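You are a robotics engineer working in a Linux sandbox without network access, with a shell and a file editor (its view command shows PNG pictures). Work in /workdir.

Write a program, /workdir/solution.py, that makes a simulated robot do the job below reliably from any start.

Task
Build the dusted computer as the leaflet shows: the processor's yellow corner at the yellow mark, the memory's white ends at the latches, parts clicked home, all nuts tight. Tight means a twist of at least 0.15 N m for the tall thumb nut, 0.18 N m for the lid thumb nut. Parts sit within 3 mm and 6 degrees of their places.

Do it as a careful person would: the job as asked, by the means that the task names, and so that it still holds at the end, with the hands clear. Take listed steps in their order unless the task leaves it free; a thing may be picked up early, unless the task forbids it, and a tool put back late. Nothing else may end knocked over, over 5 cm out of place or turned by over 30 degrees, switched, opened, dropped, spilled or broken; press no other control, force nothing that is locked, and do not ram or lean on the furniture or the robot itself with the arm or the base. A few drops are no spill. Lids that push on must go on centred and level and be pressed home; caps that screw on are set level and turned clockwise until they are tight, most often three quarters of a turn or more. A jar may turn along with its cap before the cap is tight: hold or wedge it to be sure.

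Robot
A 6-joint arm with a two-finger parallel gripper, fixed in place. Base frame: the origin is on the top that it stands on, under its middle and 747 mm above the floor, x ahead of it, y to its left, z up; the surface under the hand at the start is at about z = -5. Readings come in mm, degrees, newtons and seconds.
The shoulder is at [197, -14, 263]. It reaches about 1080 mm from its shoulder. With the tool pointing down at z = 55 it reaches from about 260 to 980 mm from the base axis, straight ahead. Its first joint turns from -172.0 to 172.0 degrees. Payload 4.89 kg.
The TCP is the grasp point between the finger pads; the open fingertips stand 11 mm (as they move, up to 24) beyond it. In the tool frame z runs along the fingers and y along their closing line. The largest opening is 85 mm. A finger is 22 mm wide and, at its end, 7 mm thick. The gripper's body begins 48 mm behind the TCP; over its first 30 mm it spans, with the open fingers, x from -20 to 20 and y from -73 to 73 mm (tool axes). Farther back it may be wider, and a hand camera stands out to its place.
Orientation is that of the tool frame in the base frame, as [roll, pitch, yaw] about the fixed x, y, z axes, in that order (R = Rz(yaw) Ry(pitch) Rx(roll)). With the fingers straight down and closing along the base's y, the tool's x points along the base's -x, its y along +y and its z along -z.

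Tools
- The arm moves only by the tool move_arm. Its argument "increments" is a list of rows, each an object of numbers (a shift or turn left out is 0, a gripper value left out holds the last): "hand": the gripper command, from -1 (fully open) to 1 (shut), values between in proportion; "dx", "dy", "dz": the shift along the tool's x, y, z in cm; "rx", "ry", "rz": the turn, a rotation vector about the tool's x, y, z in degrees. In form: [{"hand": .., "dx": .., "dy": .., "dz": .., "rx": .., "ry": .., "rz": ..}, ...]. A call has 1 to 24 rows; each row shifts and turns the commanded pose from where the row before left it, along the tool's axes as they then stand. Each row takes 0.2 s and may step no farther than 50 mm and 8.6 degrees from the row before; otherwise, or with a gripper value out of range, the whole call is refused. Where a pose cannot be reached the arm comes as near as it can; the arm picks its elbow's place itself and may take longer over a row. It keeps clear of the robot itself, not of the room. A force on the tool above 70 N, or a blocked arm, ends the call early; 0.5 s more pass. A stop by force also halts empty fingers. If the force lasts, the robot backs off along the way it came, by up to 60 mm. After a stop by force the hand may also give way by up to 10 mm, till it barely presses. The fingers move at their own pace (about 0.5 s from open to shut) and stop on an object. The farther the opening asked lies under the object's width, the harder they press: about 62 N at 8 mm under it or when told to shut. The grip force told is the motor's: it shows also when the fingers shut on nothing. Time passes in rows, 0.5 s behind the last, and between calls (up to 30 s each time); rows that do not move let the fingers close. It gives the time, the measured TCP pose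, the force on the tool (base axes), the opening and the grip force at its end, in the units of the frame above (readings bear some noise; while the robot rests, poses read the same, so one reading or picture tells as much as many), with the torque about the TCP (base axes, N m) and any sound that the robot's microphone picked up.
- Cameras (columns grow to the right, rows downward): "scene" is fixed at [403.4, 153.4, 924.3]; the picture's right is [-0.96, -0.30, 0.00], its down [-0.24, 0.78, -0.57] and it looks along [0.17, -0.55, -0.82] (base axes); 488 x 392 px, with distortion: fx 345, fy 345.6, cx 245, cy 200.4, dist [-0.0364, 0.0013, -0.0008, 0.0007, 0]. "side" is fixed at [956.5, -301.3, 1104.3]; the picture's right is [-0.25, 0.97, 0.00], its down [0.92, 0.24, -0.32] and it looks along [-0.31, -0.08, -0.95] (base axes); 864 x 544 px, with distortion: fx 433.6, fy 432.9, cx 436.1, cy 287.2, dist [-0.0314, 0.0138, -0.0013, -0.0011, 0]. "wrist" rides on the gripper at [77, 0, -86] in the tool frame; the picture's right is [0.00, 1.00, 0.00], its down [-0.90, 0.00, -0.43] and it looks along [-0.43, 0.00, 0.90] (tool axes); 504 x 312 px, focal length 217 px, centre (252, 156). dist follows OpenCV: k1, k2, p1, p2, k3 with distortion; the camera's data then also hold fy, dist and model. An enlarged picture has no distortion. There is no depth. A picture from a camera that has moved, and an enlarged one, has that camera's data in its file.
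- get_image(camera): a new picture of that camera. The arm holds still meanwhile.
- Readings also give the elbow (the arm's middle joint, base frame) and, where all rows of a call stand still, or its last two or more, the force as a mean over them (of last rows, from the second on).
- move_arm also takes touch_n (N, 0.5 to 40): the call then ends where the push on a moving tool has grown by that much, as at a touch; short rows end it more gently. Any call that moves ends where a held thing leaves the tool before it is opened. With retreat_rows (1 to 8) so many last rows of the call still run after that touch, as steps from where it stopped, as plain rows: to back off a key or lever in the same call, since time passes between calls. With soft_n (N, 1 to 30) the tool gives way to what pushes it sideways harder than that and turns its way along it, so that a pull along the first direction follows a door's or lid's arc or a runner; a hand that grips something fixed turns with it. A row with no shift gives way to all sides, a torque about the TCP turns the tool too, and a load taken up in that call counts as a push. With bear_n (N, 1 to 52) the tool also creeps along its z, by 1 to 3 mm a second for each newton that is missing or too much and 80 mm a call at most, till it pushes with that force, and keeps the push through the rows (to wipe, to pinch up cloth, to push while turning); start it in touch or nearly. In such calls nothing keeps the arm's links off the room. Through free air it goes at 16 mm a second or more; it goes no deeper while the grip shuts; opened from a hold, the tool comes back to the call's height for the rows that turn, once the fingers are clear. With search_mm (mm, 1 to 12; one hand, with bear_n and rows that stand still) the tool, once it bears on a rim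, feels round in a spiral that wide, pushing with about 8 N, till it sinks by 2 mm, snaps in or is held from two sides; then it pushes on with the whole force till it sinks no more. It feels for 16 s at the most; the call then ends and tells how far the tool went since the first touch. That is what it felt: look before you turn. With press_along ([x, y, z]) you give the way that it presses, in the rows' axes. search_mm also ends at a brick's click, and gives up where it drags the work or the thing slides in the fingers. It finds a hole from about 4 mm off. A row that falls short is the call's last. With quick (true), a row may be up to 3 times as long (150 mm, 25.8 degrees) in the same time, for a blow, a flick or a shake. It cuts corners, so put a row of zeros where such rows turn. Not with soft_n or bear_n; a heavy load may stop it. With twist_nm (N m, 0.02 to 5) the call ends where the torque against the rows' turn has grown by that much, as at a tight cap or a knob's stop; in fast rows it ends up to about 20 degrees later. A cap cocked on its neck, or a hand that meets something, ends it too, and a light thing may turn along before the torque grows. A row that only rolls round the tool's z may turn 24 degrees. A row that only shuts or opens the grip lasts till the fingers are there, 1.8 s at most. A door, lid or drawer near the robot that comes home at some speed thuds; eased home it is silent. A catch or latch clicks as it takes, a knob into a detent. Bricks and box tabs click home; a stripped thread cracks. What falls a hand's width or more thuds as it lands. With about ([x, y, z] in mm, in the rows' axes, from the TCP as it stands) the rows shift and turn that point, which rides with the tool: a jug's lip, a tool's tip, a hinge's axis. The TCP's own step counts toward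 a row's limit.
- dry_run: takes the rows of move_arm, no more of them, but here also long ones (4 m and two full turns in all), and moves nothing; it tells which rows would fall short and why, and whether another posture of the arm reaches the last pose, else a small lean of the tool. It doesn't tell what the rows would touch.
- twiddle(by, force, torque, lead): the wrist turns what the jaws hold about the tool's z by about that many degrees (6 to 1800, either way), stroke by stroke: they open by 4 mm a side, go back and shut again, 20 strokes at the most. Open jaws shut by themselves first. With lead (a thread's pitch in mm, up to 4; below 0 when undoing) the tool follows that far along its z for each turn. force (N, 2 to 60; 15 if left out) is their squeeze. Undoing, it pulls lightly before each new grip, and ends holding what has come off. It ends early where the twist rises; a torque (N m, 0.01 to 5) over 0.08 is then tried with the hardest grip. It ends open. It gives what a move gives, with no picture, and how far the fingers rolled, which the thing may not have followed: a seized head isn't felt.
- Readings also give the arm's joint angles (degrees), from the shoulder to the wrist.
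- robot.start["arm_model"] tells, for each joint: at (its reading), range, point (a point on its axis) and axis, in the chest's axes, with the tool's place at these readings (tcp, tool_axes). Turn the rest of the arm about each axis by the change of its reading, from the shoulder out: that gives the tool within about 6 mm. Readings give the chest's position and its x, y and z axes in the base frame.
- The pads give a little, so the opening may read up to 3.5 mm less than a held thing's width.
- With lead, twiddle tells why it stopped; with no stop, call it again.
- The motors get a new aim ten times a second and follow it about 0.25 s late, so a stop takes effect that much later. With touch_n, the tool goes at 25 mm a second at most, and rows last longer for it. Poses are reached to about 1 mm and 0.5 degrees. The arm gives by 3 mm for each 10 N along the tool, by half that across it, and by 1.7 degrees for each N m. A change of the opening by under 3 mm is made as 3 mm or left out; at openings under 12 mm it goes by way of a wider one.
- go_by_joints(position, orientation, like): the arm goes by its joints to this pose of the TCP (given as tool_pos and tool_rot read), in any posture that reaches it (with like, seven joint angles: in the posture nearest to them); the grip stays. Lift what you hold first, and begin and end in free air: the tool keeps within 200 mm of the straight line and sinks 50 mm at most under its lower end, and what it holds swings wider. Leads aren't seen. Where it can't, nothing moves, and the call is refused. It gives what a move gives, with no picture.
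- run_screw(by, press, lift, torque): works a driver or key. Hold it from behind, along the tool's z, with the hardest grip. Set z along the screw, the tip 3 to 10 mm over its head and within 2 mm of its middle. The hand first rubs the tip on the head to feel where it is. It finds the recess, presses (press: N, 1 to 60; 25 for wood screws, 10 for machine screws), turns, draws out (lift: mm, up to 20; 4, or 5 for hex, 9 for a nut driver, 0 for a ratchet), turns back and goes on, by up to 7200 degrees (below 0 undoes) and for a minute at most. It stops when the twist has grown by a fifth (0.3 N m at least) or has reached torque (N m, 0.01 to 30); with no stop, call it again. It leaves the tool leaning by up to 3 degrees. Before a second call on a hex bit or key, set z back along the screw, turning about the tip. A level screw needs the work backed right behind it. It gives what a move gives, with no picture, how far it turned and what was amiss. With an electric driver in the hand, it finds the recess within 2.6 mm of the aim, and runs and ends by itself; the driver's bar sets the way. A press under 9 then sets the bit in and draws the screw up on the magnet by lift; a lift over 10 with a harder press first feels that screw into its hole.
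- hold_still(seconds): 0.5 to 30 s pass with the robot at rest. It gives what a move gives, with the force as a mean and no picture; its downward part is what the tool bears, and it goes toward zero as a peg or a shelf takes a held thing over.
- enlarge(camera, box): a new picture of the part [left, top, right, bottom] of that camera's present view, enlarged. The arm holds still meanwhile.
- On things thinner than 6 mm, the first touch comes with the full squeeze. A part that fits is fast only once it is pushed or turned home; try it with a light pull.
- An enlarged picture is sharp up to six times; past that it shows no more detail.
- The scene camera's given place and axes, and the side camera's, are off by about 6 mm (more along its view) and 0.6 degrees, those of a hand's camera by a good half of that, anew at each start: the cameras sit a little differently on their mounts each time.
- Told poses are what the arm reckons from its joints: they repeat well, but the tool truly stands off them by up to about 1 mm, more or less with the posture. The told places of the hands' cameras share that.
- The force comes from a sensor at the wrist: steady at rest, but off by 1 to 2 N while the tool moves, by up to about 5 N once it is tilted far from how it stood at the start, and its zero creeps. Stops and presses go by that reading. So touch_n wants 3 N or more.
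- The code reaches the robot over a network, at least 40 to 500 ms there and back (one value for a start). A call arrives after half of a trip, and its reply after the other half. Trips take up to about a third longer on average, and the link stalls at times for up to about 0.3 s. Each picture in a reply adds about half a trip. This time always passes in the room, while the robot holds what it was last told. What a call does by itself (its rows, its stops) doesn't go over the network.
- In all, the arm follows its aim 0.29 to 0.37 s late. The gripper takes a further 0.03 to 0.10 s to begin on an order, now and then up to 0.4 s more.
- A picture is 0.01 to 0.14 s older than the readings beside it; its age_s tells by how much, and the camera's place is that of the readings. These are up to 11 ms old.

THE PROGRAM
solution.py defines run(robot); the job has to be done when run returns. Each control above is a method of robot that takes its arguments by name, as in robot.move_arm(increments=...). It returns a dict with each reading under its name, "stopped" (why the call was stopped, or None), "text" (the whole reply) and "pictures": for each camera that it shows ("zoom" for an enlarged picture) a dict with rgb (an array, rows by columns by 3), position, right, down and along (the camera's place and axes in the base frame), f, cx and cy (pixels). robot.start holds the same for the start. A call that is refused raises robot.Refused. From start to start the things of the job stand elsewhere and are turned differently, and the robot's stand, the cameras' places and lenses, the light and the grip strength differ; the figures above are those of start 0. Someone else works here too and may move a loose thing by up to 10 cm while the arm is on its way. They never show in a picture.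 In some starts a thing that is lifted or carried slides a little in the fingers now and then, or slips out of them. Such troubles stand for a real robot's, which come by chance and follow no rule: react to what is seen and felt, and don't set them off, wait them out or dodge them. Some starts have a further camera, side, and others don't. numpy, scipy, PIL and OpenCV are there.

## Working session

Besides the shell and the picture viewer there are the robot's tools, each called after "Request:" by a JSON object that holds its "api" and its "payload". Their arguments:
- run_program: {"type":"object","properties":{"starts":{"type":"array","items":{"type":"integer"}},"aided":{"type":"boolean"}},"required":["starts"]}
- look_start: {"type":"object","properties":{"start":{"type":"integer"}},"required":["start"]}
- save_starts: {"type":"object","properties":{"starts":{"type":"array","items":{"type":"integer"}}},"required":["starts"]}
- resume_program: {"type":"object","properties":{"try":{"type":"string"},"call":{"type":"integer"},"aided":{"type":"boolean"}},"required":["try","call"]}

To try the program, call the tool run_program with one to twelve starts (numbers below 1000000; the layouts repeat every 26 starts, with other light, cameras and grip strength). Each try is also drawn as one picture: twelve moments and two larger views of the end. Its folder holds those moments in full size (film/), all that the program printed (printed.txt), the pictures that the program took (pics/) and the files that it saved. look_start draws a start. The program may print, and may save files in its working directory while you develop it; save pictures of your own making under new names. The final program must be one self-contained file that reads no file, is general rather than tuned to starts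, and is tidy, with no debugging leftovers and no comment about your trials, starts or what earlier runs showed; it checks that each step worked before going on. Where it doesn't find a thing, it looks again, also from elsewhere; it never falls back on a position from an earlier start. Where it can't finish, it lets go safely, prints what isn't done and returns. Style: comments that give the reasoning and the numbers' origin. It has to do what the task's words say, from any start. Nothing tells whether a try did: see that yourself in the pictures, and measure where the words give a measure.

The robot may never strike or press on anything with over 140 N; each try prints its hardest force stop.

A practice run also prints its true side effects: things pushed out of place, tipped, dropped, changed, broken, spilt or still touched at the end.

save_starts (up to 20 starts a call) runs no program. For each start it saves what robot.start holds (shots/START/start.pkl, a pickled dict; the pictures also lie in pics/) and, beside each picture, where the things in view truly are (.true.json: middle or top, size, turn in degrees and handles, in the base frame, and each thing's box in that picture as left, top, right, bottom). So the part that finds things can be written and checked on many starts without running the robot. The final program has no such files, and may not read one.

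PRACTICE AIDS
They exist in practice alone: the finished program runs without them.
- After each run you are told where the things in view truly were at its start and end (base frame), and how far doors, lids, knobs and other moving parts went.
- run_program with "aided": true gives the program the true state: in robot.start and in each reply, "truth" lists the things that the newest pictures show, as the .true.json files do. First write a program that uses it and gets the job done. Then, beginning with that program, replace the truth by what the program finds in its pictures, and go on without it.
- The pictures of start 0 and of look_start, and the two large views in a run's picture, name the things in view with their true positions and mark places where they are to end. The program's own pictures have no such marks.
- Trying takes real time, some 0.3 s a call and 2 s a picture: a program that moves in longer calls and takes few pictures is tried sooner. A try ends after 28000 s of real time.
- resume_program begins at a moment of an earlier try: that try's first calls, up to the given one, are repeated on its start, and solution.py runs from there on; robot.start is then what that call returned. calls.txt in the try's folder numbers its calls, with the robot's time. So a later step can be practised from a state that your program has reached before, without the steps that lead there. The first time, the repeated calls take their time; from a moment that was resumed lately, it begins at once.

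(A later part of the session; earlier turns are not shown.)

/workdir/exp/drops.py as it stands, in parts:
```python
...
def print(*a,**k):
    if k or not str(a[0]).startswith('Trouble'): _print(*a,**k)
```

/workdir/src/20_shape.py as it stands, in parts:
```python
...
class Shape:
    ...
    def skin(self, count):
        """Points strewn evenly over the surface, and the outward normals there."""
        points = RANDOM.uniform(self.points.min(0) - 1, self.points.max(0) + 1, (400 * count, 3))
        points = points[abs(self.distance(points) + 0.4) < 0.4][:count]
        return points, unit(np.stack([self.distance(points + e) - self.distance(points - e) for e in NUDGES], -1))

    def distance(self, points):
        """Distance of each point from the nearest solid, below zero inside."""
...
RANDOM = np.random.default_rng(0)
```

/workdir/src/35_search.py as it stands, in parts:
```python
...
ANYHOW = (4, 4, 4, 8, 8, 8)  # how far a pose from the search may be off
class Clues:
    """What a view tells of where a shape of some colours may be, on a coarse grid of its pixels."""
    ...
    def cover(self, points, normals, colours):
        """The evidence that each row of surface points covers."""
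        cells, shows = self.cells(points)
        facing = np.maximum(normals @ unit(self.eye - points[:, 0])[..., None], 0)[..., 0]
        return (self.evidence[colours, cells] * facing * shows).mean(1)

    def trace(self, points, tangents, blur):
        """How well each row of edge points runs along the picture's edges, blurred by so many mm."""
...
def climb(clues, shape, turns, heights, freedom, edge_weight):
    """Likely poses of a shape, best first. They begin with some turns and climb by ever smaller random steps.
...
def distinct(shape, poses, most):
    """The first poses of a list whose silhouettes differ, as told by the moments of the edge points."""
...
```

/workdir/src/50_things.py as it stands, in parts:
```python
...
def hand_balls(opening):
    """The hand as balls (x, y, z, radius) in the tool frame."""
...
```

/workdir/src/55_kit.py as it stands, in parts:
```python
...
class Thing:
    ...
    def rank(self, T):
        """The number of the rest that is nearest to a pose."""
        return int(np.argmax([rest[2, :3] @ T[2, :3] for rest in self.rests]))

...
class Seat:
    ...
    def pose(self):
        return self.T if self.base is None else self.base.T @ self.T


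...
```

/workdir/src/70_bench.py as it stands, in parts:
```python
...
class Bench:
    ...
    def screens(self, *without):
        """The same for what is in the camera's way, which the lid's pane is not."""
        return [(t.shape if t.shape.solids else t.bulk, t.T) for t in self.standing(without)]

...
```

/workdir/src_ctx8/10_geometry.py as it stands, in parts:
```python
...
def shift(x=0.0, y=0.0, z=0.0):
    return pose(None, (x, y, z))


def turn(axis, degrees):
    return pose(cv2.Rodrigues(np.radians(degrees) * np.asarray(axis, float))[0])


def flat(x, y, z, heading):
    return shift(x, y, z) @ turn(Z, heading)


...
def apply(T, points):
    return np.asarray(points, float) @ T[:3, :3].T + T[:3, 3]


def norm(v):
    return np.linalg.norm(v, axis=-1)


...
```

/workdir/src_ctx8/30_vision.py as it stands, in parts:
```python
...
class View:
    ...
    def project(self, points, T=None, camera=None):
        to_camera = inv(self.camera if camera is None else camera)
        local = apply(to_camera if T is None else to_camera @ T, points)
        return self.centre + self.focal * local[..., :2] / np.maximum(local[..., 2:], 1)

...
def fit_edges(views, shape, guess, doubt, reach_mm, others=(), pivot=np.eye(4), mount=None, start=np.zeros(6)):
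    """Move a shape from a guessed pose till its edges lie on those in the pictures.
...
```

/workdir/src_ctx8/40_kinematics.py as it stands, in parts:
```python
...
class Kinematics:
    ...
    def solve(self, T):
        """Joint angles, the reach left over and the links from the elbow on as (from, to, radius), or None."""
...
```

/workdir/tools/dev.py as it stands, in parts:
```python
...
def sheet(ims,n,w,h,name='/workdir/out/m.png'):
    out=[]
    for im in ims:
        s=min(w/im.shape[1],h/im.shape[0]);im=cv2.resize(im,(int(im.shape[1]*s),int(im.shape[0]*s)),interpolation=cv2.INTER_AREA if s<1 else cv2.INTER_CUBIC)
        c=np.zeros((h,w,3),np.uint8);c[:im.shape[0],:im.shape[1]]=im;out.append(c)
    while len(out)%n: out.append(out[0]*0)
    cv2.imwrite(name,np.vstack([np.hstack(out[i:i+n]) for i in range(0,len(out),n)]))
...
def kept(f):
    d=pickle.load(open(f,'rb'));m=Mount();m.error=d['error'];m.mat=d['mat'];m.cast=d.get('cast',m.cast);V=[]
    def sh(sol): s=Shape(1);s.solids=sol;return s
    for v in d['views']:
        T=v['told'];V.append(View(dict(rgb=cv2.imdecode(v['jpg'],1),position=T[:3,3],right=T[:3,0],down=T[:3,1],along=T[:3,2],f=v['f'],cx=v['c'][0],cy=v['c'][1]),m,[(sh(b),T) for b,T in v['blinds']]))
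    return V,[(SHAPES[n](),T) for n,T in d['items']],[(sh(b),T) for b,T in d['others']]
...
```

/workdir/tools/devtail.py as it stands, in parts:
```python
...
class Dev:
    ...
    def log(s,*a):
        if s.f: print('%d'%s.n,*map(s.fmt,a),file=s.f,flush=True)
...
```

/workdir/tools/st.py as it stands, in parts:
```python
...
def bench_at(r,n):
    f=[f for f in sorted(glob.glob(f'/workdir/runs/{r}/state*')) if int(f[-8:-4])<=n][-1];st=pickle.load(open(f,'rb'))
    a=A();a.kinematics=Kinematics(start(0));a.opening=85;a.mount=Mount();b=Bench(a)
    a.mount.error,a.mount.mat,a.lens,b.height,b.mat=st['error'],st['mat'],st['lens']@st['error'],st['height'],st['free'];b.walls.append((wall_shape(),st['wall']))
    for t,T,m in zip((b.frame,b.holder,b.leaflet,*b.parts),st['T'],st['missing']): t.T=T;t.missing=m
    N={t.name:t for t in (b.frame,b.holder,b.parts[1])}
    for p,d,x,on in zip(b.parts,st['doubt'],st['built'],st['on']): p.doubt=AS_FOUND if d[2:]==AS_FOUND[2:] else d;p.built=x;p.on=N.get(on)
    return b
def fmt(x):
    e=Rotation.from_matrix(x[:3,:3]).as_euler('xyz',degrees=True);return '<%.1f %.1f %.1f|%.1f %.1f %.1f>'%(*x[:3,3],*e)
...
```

```bash
cd /workdir && grep -v "move_ [0-9]* t[0-9].*[0-9]$" runs/038_start130/log.txt | grep -v " check \|=====\|in hand" | awk '/refit/{if($1==p&&n>=2)next; n=($1==p)?n+1:1; p=$1}1' | sed -E 's/ by \[.*//; s/ F \[/ F[/' | cut -c1-190 | head -90
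```

```text
1   . hold_ 0 seconds=0.50 t1308 <553.6 -179.9 117.5|179.5 0.2 -139.1> F[-0.50 1.10 1.20] w 0.00 48.10
1156 locate lid nut <504.2 -82.6 10.1|179.7 -0.8 0.1> sup 0.90 1324 merit 0.90 
1156 way 82.82 <12.6 0.0 -11.6|0.0 45.0 180.0> <480.7 -81.9 8.9|90.0 -90.0 0.0>
1161 refit lid nut <503.8 -82.2 10.1|-180.0 -0.6 -22.4> sup 0.84 185 merit 0.84 
1161 refit lid nut <504.0 -82.3 -9.2|0.1 -0.5 -22.4> sup 0.87 135 merit 0.87 
1163   . move_ 5 touch_n=6 t1355 <341.2 -149.0 48.0|-179.8 -44.9 30.7> F[0.50 0.50 1.40] w 39.10 0.10
1166 refit lid nut <503.9 -82.3 10.1|-179.9 -0.4 -22.4> sup 0.85 367 merit 0.85 
1166 refit lid nut <504.0 -82.3 -9.2|0.2 -0.4 -22.4> sup 0.86 267 merit 0.86 
1168   . move_ 6 touch_n=5 t1360 <341.1 -149.3 26.3|179.5 -45.1 31.2> F[0.30 0.10 1.10] w 39.10 0.00
1171   . move_ 5 touch_n=8 t1363 <352.3 -142.5 40.4|-179.6 -0.4 -149.2> F[0.60 -0.20 -0.30] w 26.00 62.70
1177 refit lid nut <480.4 -81.9 79.2|58.5 -89.8 31.2> sup 0.19 159 merit 0.19 err [0.34 -0.39 2.17]
1177 refit lid nut <480.3 -82.4 76.8|57.9 -89.8 31.8> sup 0.77 164 merit 0.77 err [0.23 -0.91 -0.16]
1178   . move_ 13 touch_n=4 t1373 <366.1 -123.7 19.3|94.5 -89.8 -131.1> F[0.20 1.20 -0.20] w 26.00 62.90
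1179   . move_ 10 touch_n=3.50 t1376 <366.1 -124.0 13.3|97.1 -89.9 -133.7> F[-0.20 1.30 0.70] w 26.00 63.00 stopped in row 9: the force on the tool changed by as much as was asked; the comma
1179 height 0 -0.83
1181   . move_ 7 touch_n=5 t1380 <375.4 -131.0 78.1|-179.8 44.5 -36.3> F[-0.00 1.30 -0.20] w 38.90 0.10
1182 way 71.82 <13.3 0.0 26.6|180.0 45.0 0.0> <520.7 -129.4 -5.1|0.0 0.0 90.0>
1185 refit lid nut <480.1 -81.3 8.7|-179.9 -90.0 -90.6> sup 0.90 169 merit 0.56 err [0.06 0.18 0.70]
1185 refit lid nut <479.9 -100.5 8.9|-0.0 -90.0 -90.5> sup 0.56 171 merit 0.56 err [0.01 -4.01 0.94]
1185 TROUBLE lid nut the lid nut was not where it should be
1226 locate lid nut <479.8 -81.3 8.0|-83.7 -89.6 173.3> sup 0.80 1296 merit 0.75 err [-0.25 0.18 0.01]
1226 way 71.83 <13.3 0.0 26.6|180.0 45.0 0.0> <520.7 -129.4 -5.1|0.0 0.0 90.0>
1229 refit lid nut <480.0 -81.1 8.0|0.0 -90.0 89.4> sup 0.97 169 merit 0.61 err [-0.03 0.39 0.04]
1229 refit lid nut <479.8 -100.3 8.4|179.8 -90.0 89.6> sup 0.62 170 merit 0.62 err [-0.09 -3.82 0.45]
1229 TROUBLE lid nut the lid nut was not where it should be
1270 round 0 1 <479.4 -93.8 -5.1|5.5 -12.0 -120.4> 0.37 0.28
1270 round 1 0 <478.0 -87.3 -2.9|10.1 15.7 -32.5> 0.34 0.29
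1270 round 1 1 <480.2 -88.6 13.4|-164.2 6.8 147.0> 0.38 0.29
1270 round 1 3 <480.1 -88.5 13.4|167.1 12.5 33.5> 0.37 0.27
1270 round 1 0.30 <483.5 -89.0 16.9|-171.8 -23.4 -179.5> 0.33 0.24
1270 locate lid nut <479.7 -81.2 7.8|-134.2 -89.6 -136.2> sup 0.76 1300 merit 0.71 err [-0.35 0.28 -0.19]
1270 way 71.83 <13.3 0.0 26.6|180.0 45.0 0.0> <520.7 -129.4 -5.1|0.0 0.0 90.0>
1273 refit lid nut <480.1 -81.2 7.9|178.7 -90.0 -89.2> sup 0.93 169 merit 0.58 err [0.02 0.32 -0.15]
1273 refit lid nut <479.9 -100.4 8.3|-0.7 -89.9 -89.9> sup 0.60 170 merit 0.60 err [-0.02 -3.89 0.30]
1273 TROUBLE lid nut the lid nut was not where it should be
1314 locate lid nut <479.8 -81.8 7.6|-3.0 -87.1 92.5> sup 0.78 1267 merit 0.74 err [-0.28 -0.27 -0.00]
1314 pulls [[20 -120.00 -0.00] [36 -150.00 0.00] [43 -30.00 -0.00] [43 -26.00 -15.00] [43 -26.00 15.00] [43 -15.00 -26.00]]
1314 way out <486.6 -90.4 44.1|180.0 0.0 126.8> [71.92 -96.06 0.01]
1318 refit lid nut <479.7 -81.3 7.8|0.1 -88.4 89.4> sup 0.92 197 merit 0.92 err [-0.36 0.20 0.01]
1318 refit lid nut <479.5 -100.3 8.5|-179.8 -88.9 89.4> sup 0.74 200 merit 0.58 err [-0.43 -3.82 0.31]
1320   . move_ 6 touch_n=6 t1567 <355.3 -123.8 63.2|179.3 -0.7 0.1> F[0.30 -0.50 1.70] w 0.00 50.40
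1321   . move_ 11 touch_n=4 t1569 <355.3 -123.8 49.7|179.3 -0.7 0.1> F[0.40 -0.70 2.40] w 0.00 50.70 stopped in row 9: the force on the tool changed by as much as was asked; the commanded po
1322   . move_ 3 bear_n=15 t1570 <338.8 -124.6 52.4|179.2 -0.7 0.1> F[-0.20 -1.10 18.00] w 0.00 50.50
1323   . move_ 3 bear_n=15 t1572 <324.0 -123.8 48.0|179.3 -0.6 0.1> F[-1.40 0.30 8.50] w 0.00 50.30
1324   . move_ 3 bear_n=15 t1573 <310.7 -123.7 40.1|179.3 -0.8 0.1> F[0.60 -0.70 0.80] w 0.00 50.60
1325   . move_ 3 bear_n=15 t1574 <296.0 -124.2 30.2|179.3 -0.8 0.1> F[0.70 -0.40 0.70] w 0.00 50.70
1326   . move_ 3 bear_n=15 t1576 <283.9 -124.6 24.3|179.4 -1.1 0.2> F[14.50 -0.30 21.60] w 0.00 50.60
1327   . move_ 3 bear_n=15 t1577 <273.9 -124.3 24.2|179.4 -0.8 0.1> F[0.10 -0.50 1.60] w 0.00 51.10 stops so far: 1, the hardest at 70 N stopped in row 3: the force on the tool passed its li
1328   . move_ 3 bear_n=15 t1578 <265.5 -124.7 24.4|179.4 -0.7 0.1> F[-0.30 -0.50 2.70] w 0.00 50.40 stops so far: 2, the hardest at 70 N stopped in row 3: the force on the tool passed its l
1329   . move_ 3 bear_n=15 t1580 <257.3 -125.4 24.4|179.4 -0.8 0.1> F[-1.10 -0.20 2.50] w 0.00 50.40 stops so far: 3, the hardest at 70 N stopped in row 3: the force on the tool passed its l
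1330   . move_ 7 touch_n=5 t1582 <257.7 -125.3 73.8|179.3 -0.8 0.1> F[0.40 -0.70 1.20] w 0.00 50.90 stops so far: 3, the hardest at 70 N
1331   . move_ 1 t1584 <257.7 -125.3 73.6|179.3 -0.8 0.1> F[0.20 -0.40 1.20] w 85.10 0.20 stops so far: 3, the hardest at 70 N
1332   . move_ 24 t1589 <329.8 -124.5 172.5|-180.0 -24.9 174.2> F[-0.20 0.10 0.10] w 85.10 0.10 stops so far: 3, the hardest at 70 N
1338   . move_ 7 t1593 <251.5 -103.8 185.5|179.7 5.1 133.9> F[0.70 -0.90 0.90] w 85.10 0.00 stops so far: 3, the hardest at 70 N
1344   . move_ 12 t1597 <233.4 -234.9 139.1|-179.8 -45.0 73.8> F[0.20 1.10 -0.00] w 85.10 0.00 stops so far: 3, the hardest at 70 N
1350   . move_ 8 t1600 <268.8 -120.9 186.0|-179.9 0.1 34.2> F[-0.00 -1.40 0.80] w 85.10 0.20 stops so far: 3, the hardest at 70 N
1356   . move_ 12 t1604 <187.1 -46.6 149.7|-179.9 -40.2 -46.1> F[1.20 -1.10 1.50] w 85.10 0.10 stops so far: 3, the hardest at 70 N
1360   . move_ 7 t1607 <262.6 -126.7 185.8|179.8 -0.2 -65.9> F[0.00 -0.30 0.70] w 85.10 0.10 stops so far: 3, the hardest at 70 N
1366   . move_ 7 t1610 <264.2 -110.7 185.1|-179.9 -4.8 -116.0> F[0.20 -0.80 0.90] w 85.10 0.00 stops so far: 3, the hardest at 70 N
1369 locate lid nut <484.4 -111.7 10.1|-179.8 -1.1 0.1> sup 0.90 1493 merit 0.90 err [-0.44 0.29 -0.41]
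1369 way 82.91 <12.6 0.0 -11.6|0.0 45.0 180.0> <494.2 -113.1 8.9|-150.0 -90.0 0.0>
1370   . move_ 24 t1628 <333.7 -120.1 96.8|180.0 -45.3 62.7> F[-0.20 0.80 0.10] w 85.10 0.10 stops so far: 3, the hardest at 70 N
1373 refit lid nut <484.2 -111.6 10.1|-179.9 -0.8 9.4> sup 0.84 187 merit 0.84 err [-0.75 0.47 -0.43]
1373 refit lid nut <484.3 -111.5 -9.3|0.1 -0.7 9.4> sup 0.86 136 merit 0.86 err [-0.78 0.48 -4.81]
1374   . move_ 1 t1631 <333.7 -120.1 96.9|-179.8 -45.3 62.5> F[-0.20 0.80 -0.10] w 39.10 0.00 stops so far: 3, the hardest at 70 N
1375   . move_ 5 touch_n=6 t1633 <334.3 -120.4 48.7|-179.8 -45.3 62.5> F[0.20 0.80 0.20] w 39.10 0.10 stops so far: 3, the hardest at 70 N
1378 refit lid nut <484.2 -111.7 10.1|-179.8 -0.5 9.4> sup 0.87 371 merit 0.87 err [-0.74 0.38 -0.41]
1378 refit lid nut <484.2 -111.6 -9.3|0.2 -0.3 9.4> sup 0.86 269 merit 0.86 err [-0.81 0.39 -4.76]
1379   . move_ 6 touch_n=5 t1637 <334.1 -120.3 26.5|-179.7 -44.9 62.4> F[0.20 0.80 -0.20] w 39.10 0.00 stops so far: 3, the hardest at 70 N
1381   . move_ 1 t1638 <334.2 -120.2 26.6|-179.7 -44.8 62.4> F[0.00 0.90 -0.20] w 26.00 61.70 stops so far: 3, the hardest at 70 N
1382   . move_ 5 touch_n=8 t1640 <339.9 -109.0 39.9|179.8 -0.5 -117.4> F[0.00 0.70 -0.40] w 26.00 63.00 stops so far: 3, the hardest at 70 N
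1383   . move_ 20 t1645 <334.0 -117.0 93.2|-36.5 -89.8 119.7> F[0.80 -0.60 1.30] w 0.00 47.10 heard: thud stops so far: 3, the hardest at 70 N stopped in row 20: the held thing left the tool
1383 TROUBLE lid nut it slipped out of the fingers
1384   . move_ 1 t1646 <335.2 -105.6 105.9|179.9 44.9 83.1> F[0.90 -0.30 1.20] w 84.90 0.00 stops so far: 3, the hardest at 70 N
1385   . move_ 15 t1650 <401.0 -121.7 172.1|-179.9 -25.0 179.6> F[-0.10 0.30 0.40] w 85.10 0.00 stops so far: 3, the hardest at 70 N
1391   . move_ 7 t1653 <320.6 -108.2 185.2|-179.9 5.0 139.2> F[0.30 -1.60 0.90] w 85.10 0.00 stops so far: 3, the hardest at 70 N
1397   . move_ 12 t1657 <314.0 -240.3 139.7|-179.8 -44.8 79.5> F[-0.30 0.90 0.20] w 85.10 0.10 stops so far: 3, the hardest at 70 N
1403   . move_ 8 t1661 <339.3 -124.0 185.4|-179.9 0.0 39.3> F[0.70 -1.30 1.30] w 84.90 0.00 stops so far: 3, the hardest at 70 N
1409   . move_ 12 t1665 <249.7 -57.7 149.7|179.9 -40.1 -40.5> F[1.30 -0.80 1.30] w 85.10 0.00 stops so far: 3, the hardest at 70 N
1415   . move_ 7 t1668 <332.4 -130.6 186.6|179.9 -0.0 -60.8> F[0.40 -0.90 0.70] w 85.10 0.00 stops so far: 3, the hardest at 70 N
1421   . move_ 7 t1671 <333.3 -114.0 186.0|-179.9 -5.0 -110.6> F[0.70 -1.30 0.90] w 85.10 0.10 stops so far: 3, the hardest at 70 N
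1426 round 0 1 <573.7 -169.7 -2.7|12.3 -1.5 173.0> 0.37 0.30
1426 round 1 0 <571.4 -165.4 15.2|-154.6 -0.8 -125.2> 0.36 0.28
1426 round 1 1 <572.6 -164.8 14.9|-156.9 5.1 -146.3> 0.36 0.28
1426 round 1 3 <571.4 -165.5 15.1|-174.1 -24.8 -49.1> 0.36 0.27
1426 round 1 0.30 <569.0 -170.4 14.9|160.3 -15.6 70.4> 0.33 0.26
1426 locate lid nut <573.7 -169.9 -2.7|12.1 -1.0 173.1> sup 0.38 1161 merit 0.31 err [-0.02 -0.34 -3.37]
1427   . move_ 24 t1708 <375.0 -122.7 169.5|-163.8 3.4 78.7> F[0.30 -0.40 0.20] w 85.10 0.00 stops so far: 3, the hardest at 70 N
1428   . move_ 13 t1711 <401.3 -122.3 172.5|-179.8 -24.9 179.3> F[0.40 0.20 0.20] w 85.10 0.10 stops so far: 3, the hardest at 70 N
1434   . move_ 7 t1715 <320.1 -109.1 185.2|179.9 5.1 139.5> F[1.00 -0.70 0.20] w 84.90 0.00 stops so far: 3, the hardest at 70 N
```

```bash
cd /workdir && awk '$1>1434' runs/038_start130/log.txt | grep -B2 "TROUBLE\| locate " | grep -v " round \| check \|=====\|^--" | sed -E 's/ by \[.*//; s/stops so far.*70 N//' | cut -c1-330 | head -16;  cat > /tmp/h1.py <<'E'
exec(open('/workdir/tools/st.py').read())
V,I,O=kept('/workdir/runs/038_start130/v1426_stock.pkl');b=bench_at('038_start130',1425);p=b.parts[12];ims=[];ev=[]
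for v in V:
    u=v.project(np.array([[574,-169,8.]]))[0].astype(int);c=Clues(v,['blue'],b.screens(p),b)
    e=cv2.resize(c.evidence[0].reshape(c.size),None,fx=3,fy=3);e=np.uint8(np.clip((e+.3)*190,0,255))
    lo=np.maximum(u-50,0);ims.append(v.rgb[lo[1]:lo[1]+100,lo[0]:lo[0]+100,::-1]);ev.append(np.dstack([e[lo[1]:lo[1]+100,lo[0]:lo[0]+100]]*3))
sheet([i for i in ims+ev if i.size],7,220,220)
E
python3 /tmp/h1.py; sed -n '/    def follow/,/    def line/p;/    def _call\|    def call\|    def move/,/^$/p;/    def wipe/,/^$/p' src/60_arm.py
```

```text
1469 locate lid nut <573.8 -170.8 -3.2|-18.4 -8.4 -36.9> sup 0.43 1141 merit 0.36 err [0.37 -0.33 -4.14]
1501   . move_ 7 t1790 <358.0 318.4 168.9|150.0 -8.2 -93.3> F [0.40 0.20 0.30] w 84.90 0.00 out of reach, approached as far as the arm can: row 1 (row 1: the arm would meet the robot's body; short by 13.0 mm and 5.0 degrees) 
1502   . move_ 1 t1791 <358.0 318.4 168.9|150.0 -8.2 -93.3> F [0.00 0.20 0.40] w 84.90 0.00 
1502 TROUBLE lid nut the arm was stopped on its way
1545 locate lid nut <572.8 -171.0 -3.1|18.9 9.0 131.3> sup 0.40 1145 merit 0.33 err [-0.07 -0.59 -4.12]
1588 locate lid nut <571.7 -166.4 15.3|162.2 13.0 102.2> sup 0.40 1494 merit 0.31 err [0.25 0.47 0.37]
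1620   . move_ 7 t1940 <357.3 318.2 169.1|149.9 -8.1 -93.3> F [0.10 -0.10 0.10] w 84.90 0.20 out of reach, approached as far as the arm can: row 1 (row 1: the arm would meet the robot's body; short by 13.0 mm and 5.0 degrees) 
1621   . move_ 1 t1941 <357.3 318.2 169.1|149.9 -8.1 -93.3> F [0.20 -0.30 0.30] w 84.90 0.00 
1621 TROUBLE lid nut the arm was stopped on its way
1664 locate lid nut <575.8 -172.3 -2.3|8.1 -25.4 -99.1> sup 0.43 1113 merit 0.36 err [1.26 -0.95 -3.62]
1707 locate lid nut <568.8 -170.9 14.8|-156.7 -41.9 -0.5> sup 0.41 1523 merit 0.35 err [-0.62 -0.01 1.68]
1739   . move_ 7 t2090 <357.7 317.8 169.9|150.3 -8.1 -93.7> F [0.70 -0.40 0.10] w 85.10 0.10 out of reach, approached as far as the arm can: row 1 (row 1: the arm would meet the robot's body; short by 12.0 mm and 4.0 degrees) 
1740   . move_ 1 t2091 <357.7 317.8 169.9|150.3 -8.1 -93.7> F [0.40 -0.40 -0.20] w 85.10 0.00 
1740 TROUBLE lid nut the arm was stopped on its way
1783 locate lid nut <567.5 -169.3 16.8|168.3 37.9 177.9> sup 0.38 1538 merit 0.32 err [-1.90 0.02 3.02]
1826 locate lid nut <575.5 -168.5 -3.6|-8.0 -2.2 0.2> sup 0.39 1169 merit 0.33 err [1.18 0.54 -4.15]
    def call(self, control, **arguments):
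        try:
            self._note(getattr(self.robot, control)(**arguments))
        except self.robot.Refused as refusal:
            raise Trouble(f"a move was refused ({refusal})") from None
        DEV.call(self, control, arguments)
        # The jaws may close a little and still hold: on a nut's flats, or on the processor's cap.
        if self.opening < max(self.held_width - 6, self.held_width / 2) and self.held_width:
            self.held_width, self.aim = 0.0, self.tool
            raise Slip("it slipped out of the fingers")

    def follow(self, poses, **options):
        """Run through poses, one row each; False if the move was stopped or fell short."""
        while poses:
            poses = straight(self.aim, poses[0], ROW_MM)[:-1] + poses
            leg, poses = [self.aim, *poses[:MOST_ROWS]], poses[MOST_ROWS:]
            steps = [to_twist(inv(a) @ b) * (0.1, 0.1, 0.1, 1, 1, 1) for a, b in itertools.pairwise(leg)]
            rows = [dict(zip(("dx", "dy", "dz", "rx", "ry", "rz"), step.tolist())) for step in steps]
            self.call("move_arm", increments=rows, **options)
            miss = apart(leg[-1], self.tool)[0]
            if self.stopped or miss > 8:
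                self.aim = self.tool
                return False
            # A small miss is mostly chance; making up for all of it would only add to the next one.
            self.aim = blend(leg[-1], self.tool, 0.35 if miss < 1.5 else 1)
        return True

    def line(self, goal, pace=20, **options):
    def wipe(self, way, force):
        """Move by a level shift while pushing straight down with a force."""
        step = self.tool[:3, :3].T @ way / 30
        self.call("move_arm", increments=[dict(zip(("dx", "dy", "dz"), step.tolist()))] * 3,
                  bear_n=force, press_along=(-self.tool[2, :3]).tolist())
        self.aim = self.tool
```

View /workdir/out/m.png

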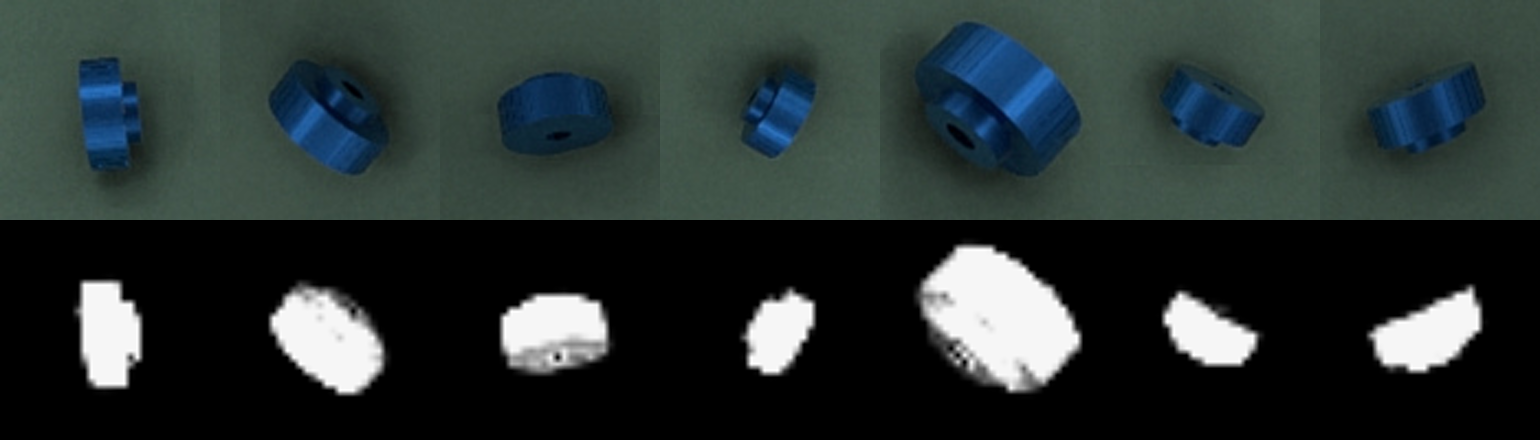

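```bash
cd /workdir && sed -n 101,123p src/20_shape.py; cat > /tmp/h1.py <<'E'
exec(open('/workdir/tools/st.py').read())
V,I,O=kept('/workdir/runs/038_start130/v1426_stock.pkl');b=bench_at('038_start130',1425);p=b.parts[12];O=b.screens(p)
C=[Clues(v,['blue'],O,b) for v in V];s=p.shape;skin,nr=s.skin(90);print(len(skin),skin.min(0),skin.max(0),abs(nr).mean(0))
def sc(T): return sum(c.cover(apply(T,skin)[None],(nr@T[:3,:3].T)[None],np.zeros(len(skin),int)) for c in C),sum(c.trace(apply(T,s.points)[None],(s.tangents@T[:3,:3].T)[None],.1) for c in C)
cen=shift(z=7.5)
f=max((fit_edges(V,s,flat(574,-169,b.height,h)@p.rests[1],ANYHOW,3,O,cen) for h in range(0,360,30)),key=lambda f:f.support);print('true',fmt(f.T),f.support,sc(f.T))
count=600*7;turns=np.array([(turn(Z, RANDOM.uniform(0, 360)) @ p.rests[k // 30 % len(p.rests)])[:3, :3] for k in range(count)])
P=climb(C,s,turns,(b.height,110),(1,1,1,0,0,1),1)
print([p.rank(T) for T in P[:60]])
for T in distinct(s,P,8): print(fmt(T),sc(T))
E
python3 /tmp/h1.py 2>/dev/null; grep -h "would meet\|out of reach" runs/03[2-7]*/log.txt | wc -l; awk '$1==1501||$1==1500||$1==1495||$1==1494' runs/038_start130/log.txt | cut -c1-100; grep -n "def stand_shape" -A12 src/50_things.py; cat src/40_kinematics.py | sed -n '/def solve/,$p'
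```

```text
    def skin(self, count):
        """Points strewn evenly over the surface, and the outward normals there."""
        points = RANDOM.uniform(self.points.min(0) - 1, self.points.max(0) + 1, (400 * count, 3))
        points = points[abs(self.distance(points) + 0.4) < 0.4][:count]
        return points, unit(np.stack([self.distance(points + e) - self.distance(points - e) for e in NUDGES], -1))

    def distance(self, points):
        """Distance of each point from the nearest solid, below zero inside."""
        if not self.solids:
            return np.full(len(points), np.inf)
        middle, half, is_round = map(np.array, zip(*self.solids))
        offset = points[:, None] - middle
        over = abs(offset) - half
        over[:, is_round, 0] = norm(offset[:, is_round, :2]) - half[is_round, 0]
        over[:, is_round, 1] = -np.inf
        return (norm(np.maximum(over, 0)) + np.minimum(over.max(2), 0)).min(1)


CORNERS = ((1, 1), (-1, 1), (-1, -1), (1, -1))
NUDGES = 0.01 * np.eye(3)
RANDOM = np.random.default_rng(0)


90 [-13.73 -13.63   0.2 ] [13.46 13.69 14.94] [0.23 0.23 0.64]
true <567.7 -173.3 7.8|-21.4 -89.7 -117.3> 0.8439878234398782 (array([1.05]), array([0.79]))
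[2, 2, 2, 2, 2, 2, 2, 2, 2, 2, 2, 2, 2, 2, 2, 2, 2, 2, 2, 2, 2, 2, 2, 2, 2, 2, 2, 2, 2, 2, 2, 2, 2, 2, 2, 2, 2, 2, 2, 2, 2, 2, 2, 2, 2, 0, 0, 0, 0, 0, 0, 0, 0, 0, 0, 0, 0, 0, 0, 0]
<574.0 -167.6 14.7|180.0 0.0 129.0> (array([1.38]), array([1.35]))
<574.8 -167.6 18.5|180.0 0.0 150.7> (array([1.3]), array([1.34]))
<573.7 -168.4 -6.2|0.0 0.0 47.1> (array([1.31]), array([1.29]))
<569.7 -160.0 12.7|0.0 0.0 -5.0> (array([1.2]), array([0.89]))
<567.3 -157.7 46.4|180.0 -0.0 -21.1> (array([0.31]), array([0.52]))
<744.7 -570.4 12.5|162.0 -90.0 0.0> (array([0.]), array([0.]))
1
1495   . move_ 15 t1788 <358.0 318.4 169.0|150.0 -8.2 -93.3> F [0.30 0.50 0.90] w 84.90 0.00 out of 
1501   . move_ 7 t1790 <358.0 318.4 168.9|150.0 -8.2 -93.3> F [0.40 0.20 0.30] w 84.90 0.00 out of r
90:def stand_shape():
91-    """The robot's own plate, mast and first joint, and the unseen room behind them, in the base frame."""
92-    s = Shape(1)
93-    s.solid(20, -48, 295, 370, -20, 112)
94-    s.solid(-80, -175, 40, 40, 0, 1200, True)
95-    s.solid(60, 0, 140, 140, 0, 340, True)
96-    s.solid(-140 - 200, 0, 400, 800, -100, 2000)
97-    return s
98-
99-
100-def processor_shape():
101-    s = Shape(1)
102-    s.box(0, 0, 37.5, 37.5, 0, 1.6)
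    def solve(self, T):
        """Joint angles, the reach left over and the links from the elbow on as (from, to, radius), or None."""
        tool_x, _, tool_z, tcp = T[:3].T
        wrist = tcp - self.hand * tool_z - self.root
        if norm(wrist[:2]) < self.sideways + 40:
            return None
        swing = np.arctan2(wrist[1], wrist[0]) - np.arcsin(self.sideways / norm(wrist[:2]))
        out, across = np.array([np.cos(swing), np.sin(swing), 0]), np.array([-np.sin(swing), np.cos(swing), 0])
        pitch = np.arctan2(-tool_z @ out, -tool_z[2])
        link = np.cos(pitch) * out - np.sin(pitch) * Z
        end = wrist - self.wrist * link - self.sideways * across
        bend = (end @ end - self.upper_arm ** 2 - self.forearm ** 2) / (2 * self.upper_arm * self.forearm)
        if abs(bend) >= 1:
            return None
        elbow = np.arccos(bend)
        shoulder = np.arctan2(end @ out, end[2]) - np.arctan2(self.forearm * np.sin(elbow),
                                                              self.upper_arm + self.forearm * bend)
        roll = np.arctan2(-tool_x @ np.cross(tool_z, link), -tool_x @ link)
        joints = np.degrees([swing, shoulder, 0, elbow, shoulder + elbow - pitch, np.arccos(tool_z @ across), roll])
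        if (joints < self.low).any() or (joints > self.high).any():
            return None
        knee = self.upper_arm * (np.sin(shoulder) * out + np.cos(shoulder) * Z)
        side = self.sideways * across
        links = [(knee + side, knee + side, 75), (knee, end, 45), (end - 15 * across, end + side, 42),
                 (end + side - 15 * link, wrist, 42), (wrist - 15 * tool_z, wrist + 90 * tool_z, 42)]
        links = [(self.root + a, self.root + b, radius) for a, b, radius in links]
        return joints, self.upper_arm + self.forearm - norm(end), links

    def tool_at(self, joints):
        swing, shoulder, _, elbow, wrist, splay, roll = np.radians(joints)
        out, across = np.array([np.cos(swing), np.sin(swing), 0]), np.array([-np.sin(swing), np.cos(swing), 0])

        def ray(angle):
            return np.sin(angle) * out + np.cos(angle) * Z

        pitch = shoulder + elbow - wrist
        link = ray(pitch + np.pi / 2)
        tool_z = np.cos(splay) * across - np.sin(splay) * ray(pitch)
        tool_x = -np.cos(roll) * link - np.sin(roll) * np.cross(tool_z, link)
        tcp = (self.root + self.upper_arm * ray(shoulder) + self.forearm * ray(shoulder + elbow)
               + self.sideways * across + self.wrist * link + self.hand * tool_z)
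        return pose(np.array([tool_x, np.cross(tool_z, tool_x), tool_z]).T, tcp)
```

```bash
cd /workdir && cat > /tmp/h1.py <<'E'
exec(open('/workdir/tools/st.py').read())
import re
def P(x,y,z,*e): return pose(Rotation.from_euler('xyz',e,degrees=True).as_matrix(),(x,y,z))
b=bench_at('038_start130',1425);K=b.arm.kinematics
def seg(p,a,c): d=c-a;t=np.clip((p-a)@d/(d@d),0,1);return norm(p-a-t[:,None]*d)
def gaps(T,w=85):
    s=K.solve(T)
    if s is None: return None
    j,_,L=s;side=L[0][0]-L[1][0];hb=hand_balls(round(w))
    B={'hand':np.c_[apply(T,hb[:,:3]),hb[:,3]],**{f'l{k}':np.c_[np.linspace(a,c,8),np.full(8,r)] for k,(a,c,r) in enumerate(L) if k>1}}
    return j,{k:(round((seg(v[:,:3],K.root+side,L[0][0])-v[:,3]).min()),round((b.walls[0][0].distance(v[:,:3])-v[:,3]).min())) for k,v in B.items()}
T=b.frame.T@P(358.0,318.4,168.9,150,-8.2,-93.3);print(fmt(T),K.root,K.sideways,*gaps(T))
R=[]
for f in glob.glob('runs/03[267]*/log.txt'):
    r=f.split('/')[1]
    try: b2=bench_at(r,9999)
    except: continue
    for l in open(f):
        m=re.match(r'(\d+)   \. move_ \d+ t\d+ <(.*)\|(.*)> F .* w 8[45]',l)
        if m and int(m[1])>330:
            g=gaps(b2.frame.T@P(*map(float,(m[2]+' '+m[3]).split())))
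            if g: R.append((min(v[0] for v in g[1].values()),r,m[1],g[0].round(),g[1]))
for x in sorted(R,key=first)[:5]: print(*x)
E
python3 /tmp/h1.py 2>&1 | tail -7; grep "would meet" runs/038_start130/log.txt | head -1 | cut -c80-420;  grep "would meet\|out of reach" runs/03[2-7]*/log.txt | cut -c1-300
```

```text
<131.3 -353.6 163.8|150.0 -8.2 33.5> [ 60.    0.  263.2] 134.08315000000002 [-124.12  -13.62    0.    156.83  148.29   59.38   25.94] {'hand': (179, 67), 'l2': (112, 27), 'l3': (97, 70), 'l4': (205, 83)}
118 032_start116 884 [-33.   1.   0. 153. 154.  90. -73.] {'hand': (226, 135), 'l2': (133, 64), 'l3': (118, 98), 'l4': (233, 195)}
125 032_start122 868 [ -67.    2.    0.  152.  154.   90. -108.] {'hand': (234, 72), 'l2': (140, 73), 'l3': (125, 104), 'l4': (239, 140)}
129 032_start114 1452 [ -15.   -5.    0.  152.  168.  104. -149.] {'hand': (264, 206), 'l2': (143, 67), 'l3': (129, 100), 'l4': (235, 196)}
132 037_start131 1127 [-44.  25.   0. 152. 200.  70. -39.] {'hand': (278, 178), 'l2': (142, 88), 'l3': (132, 118), 'l4': (198, 203)}
134 036_start123 1072 [ -29.   -5.    0.  151.  167.  104. -147.] {'hand': (268, 193), 'l2': (148, 72), 'l3': (134, 104), 'l4': (240, 201)}
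 w 84.90 0.00 out of reach, approached as far as the arm can: row 15 (row 15: the arm would meet the robot's body; short by 6.0 mm and 0.0 degrees) stops so far: 3, the hardest at 70 N
runs/032_start120/log.txt:621   . move_ 15 t699 <-166.0 -19.5 77.9|-99.3 -34.9 6.9> F [0.30 2.50 -3.40] w 64.80 0.00 out of reach, approached as far as the arm can: row 1 (row 1: the arm would meet the robot's body; short by 10.0 mm and 7.0 degrees) the forearm leant on something, up to 275 N hardes
```

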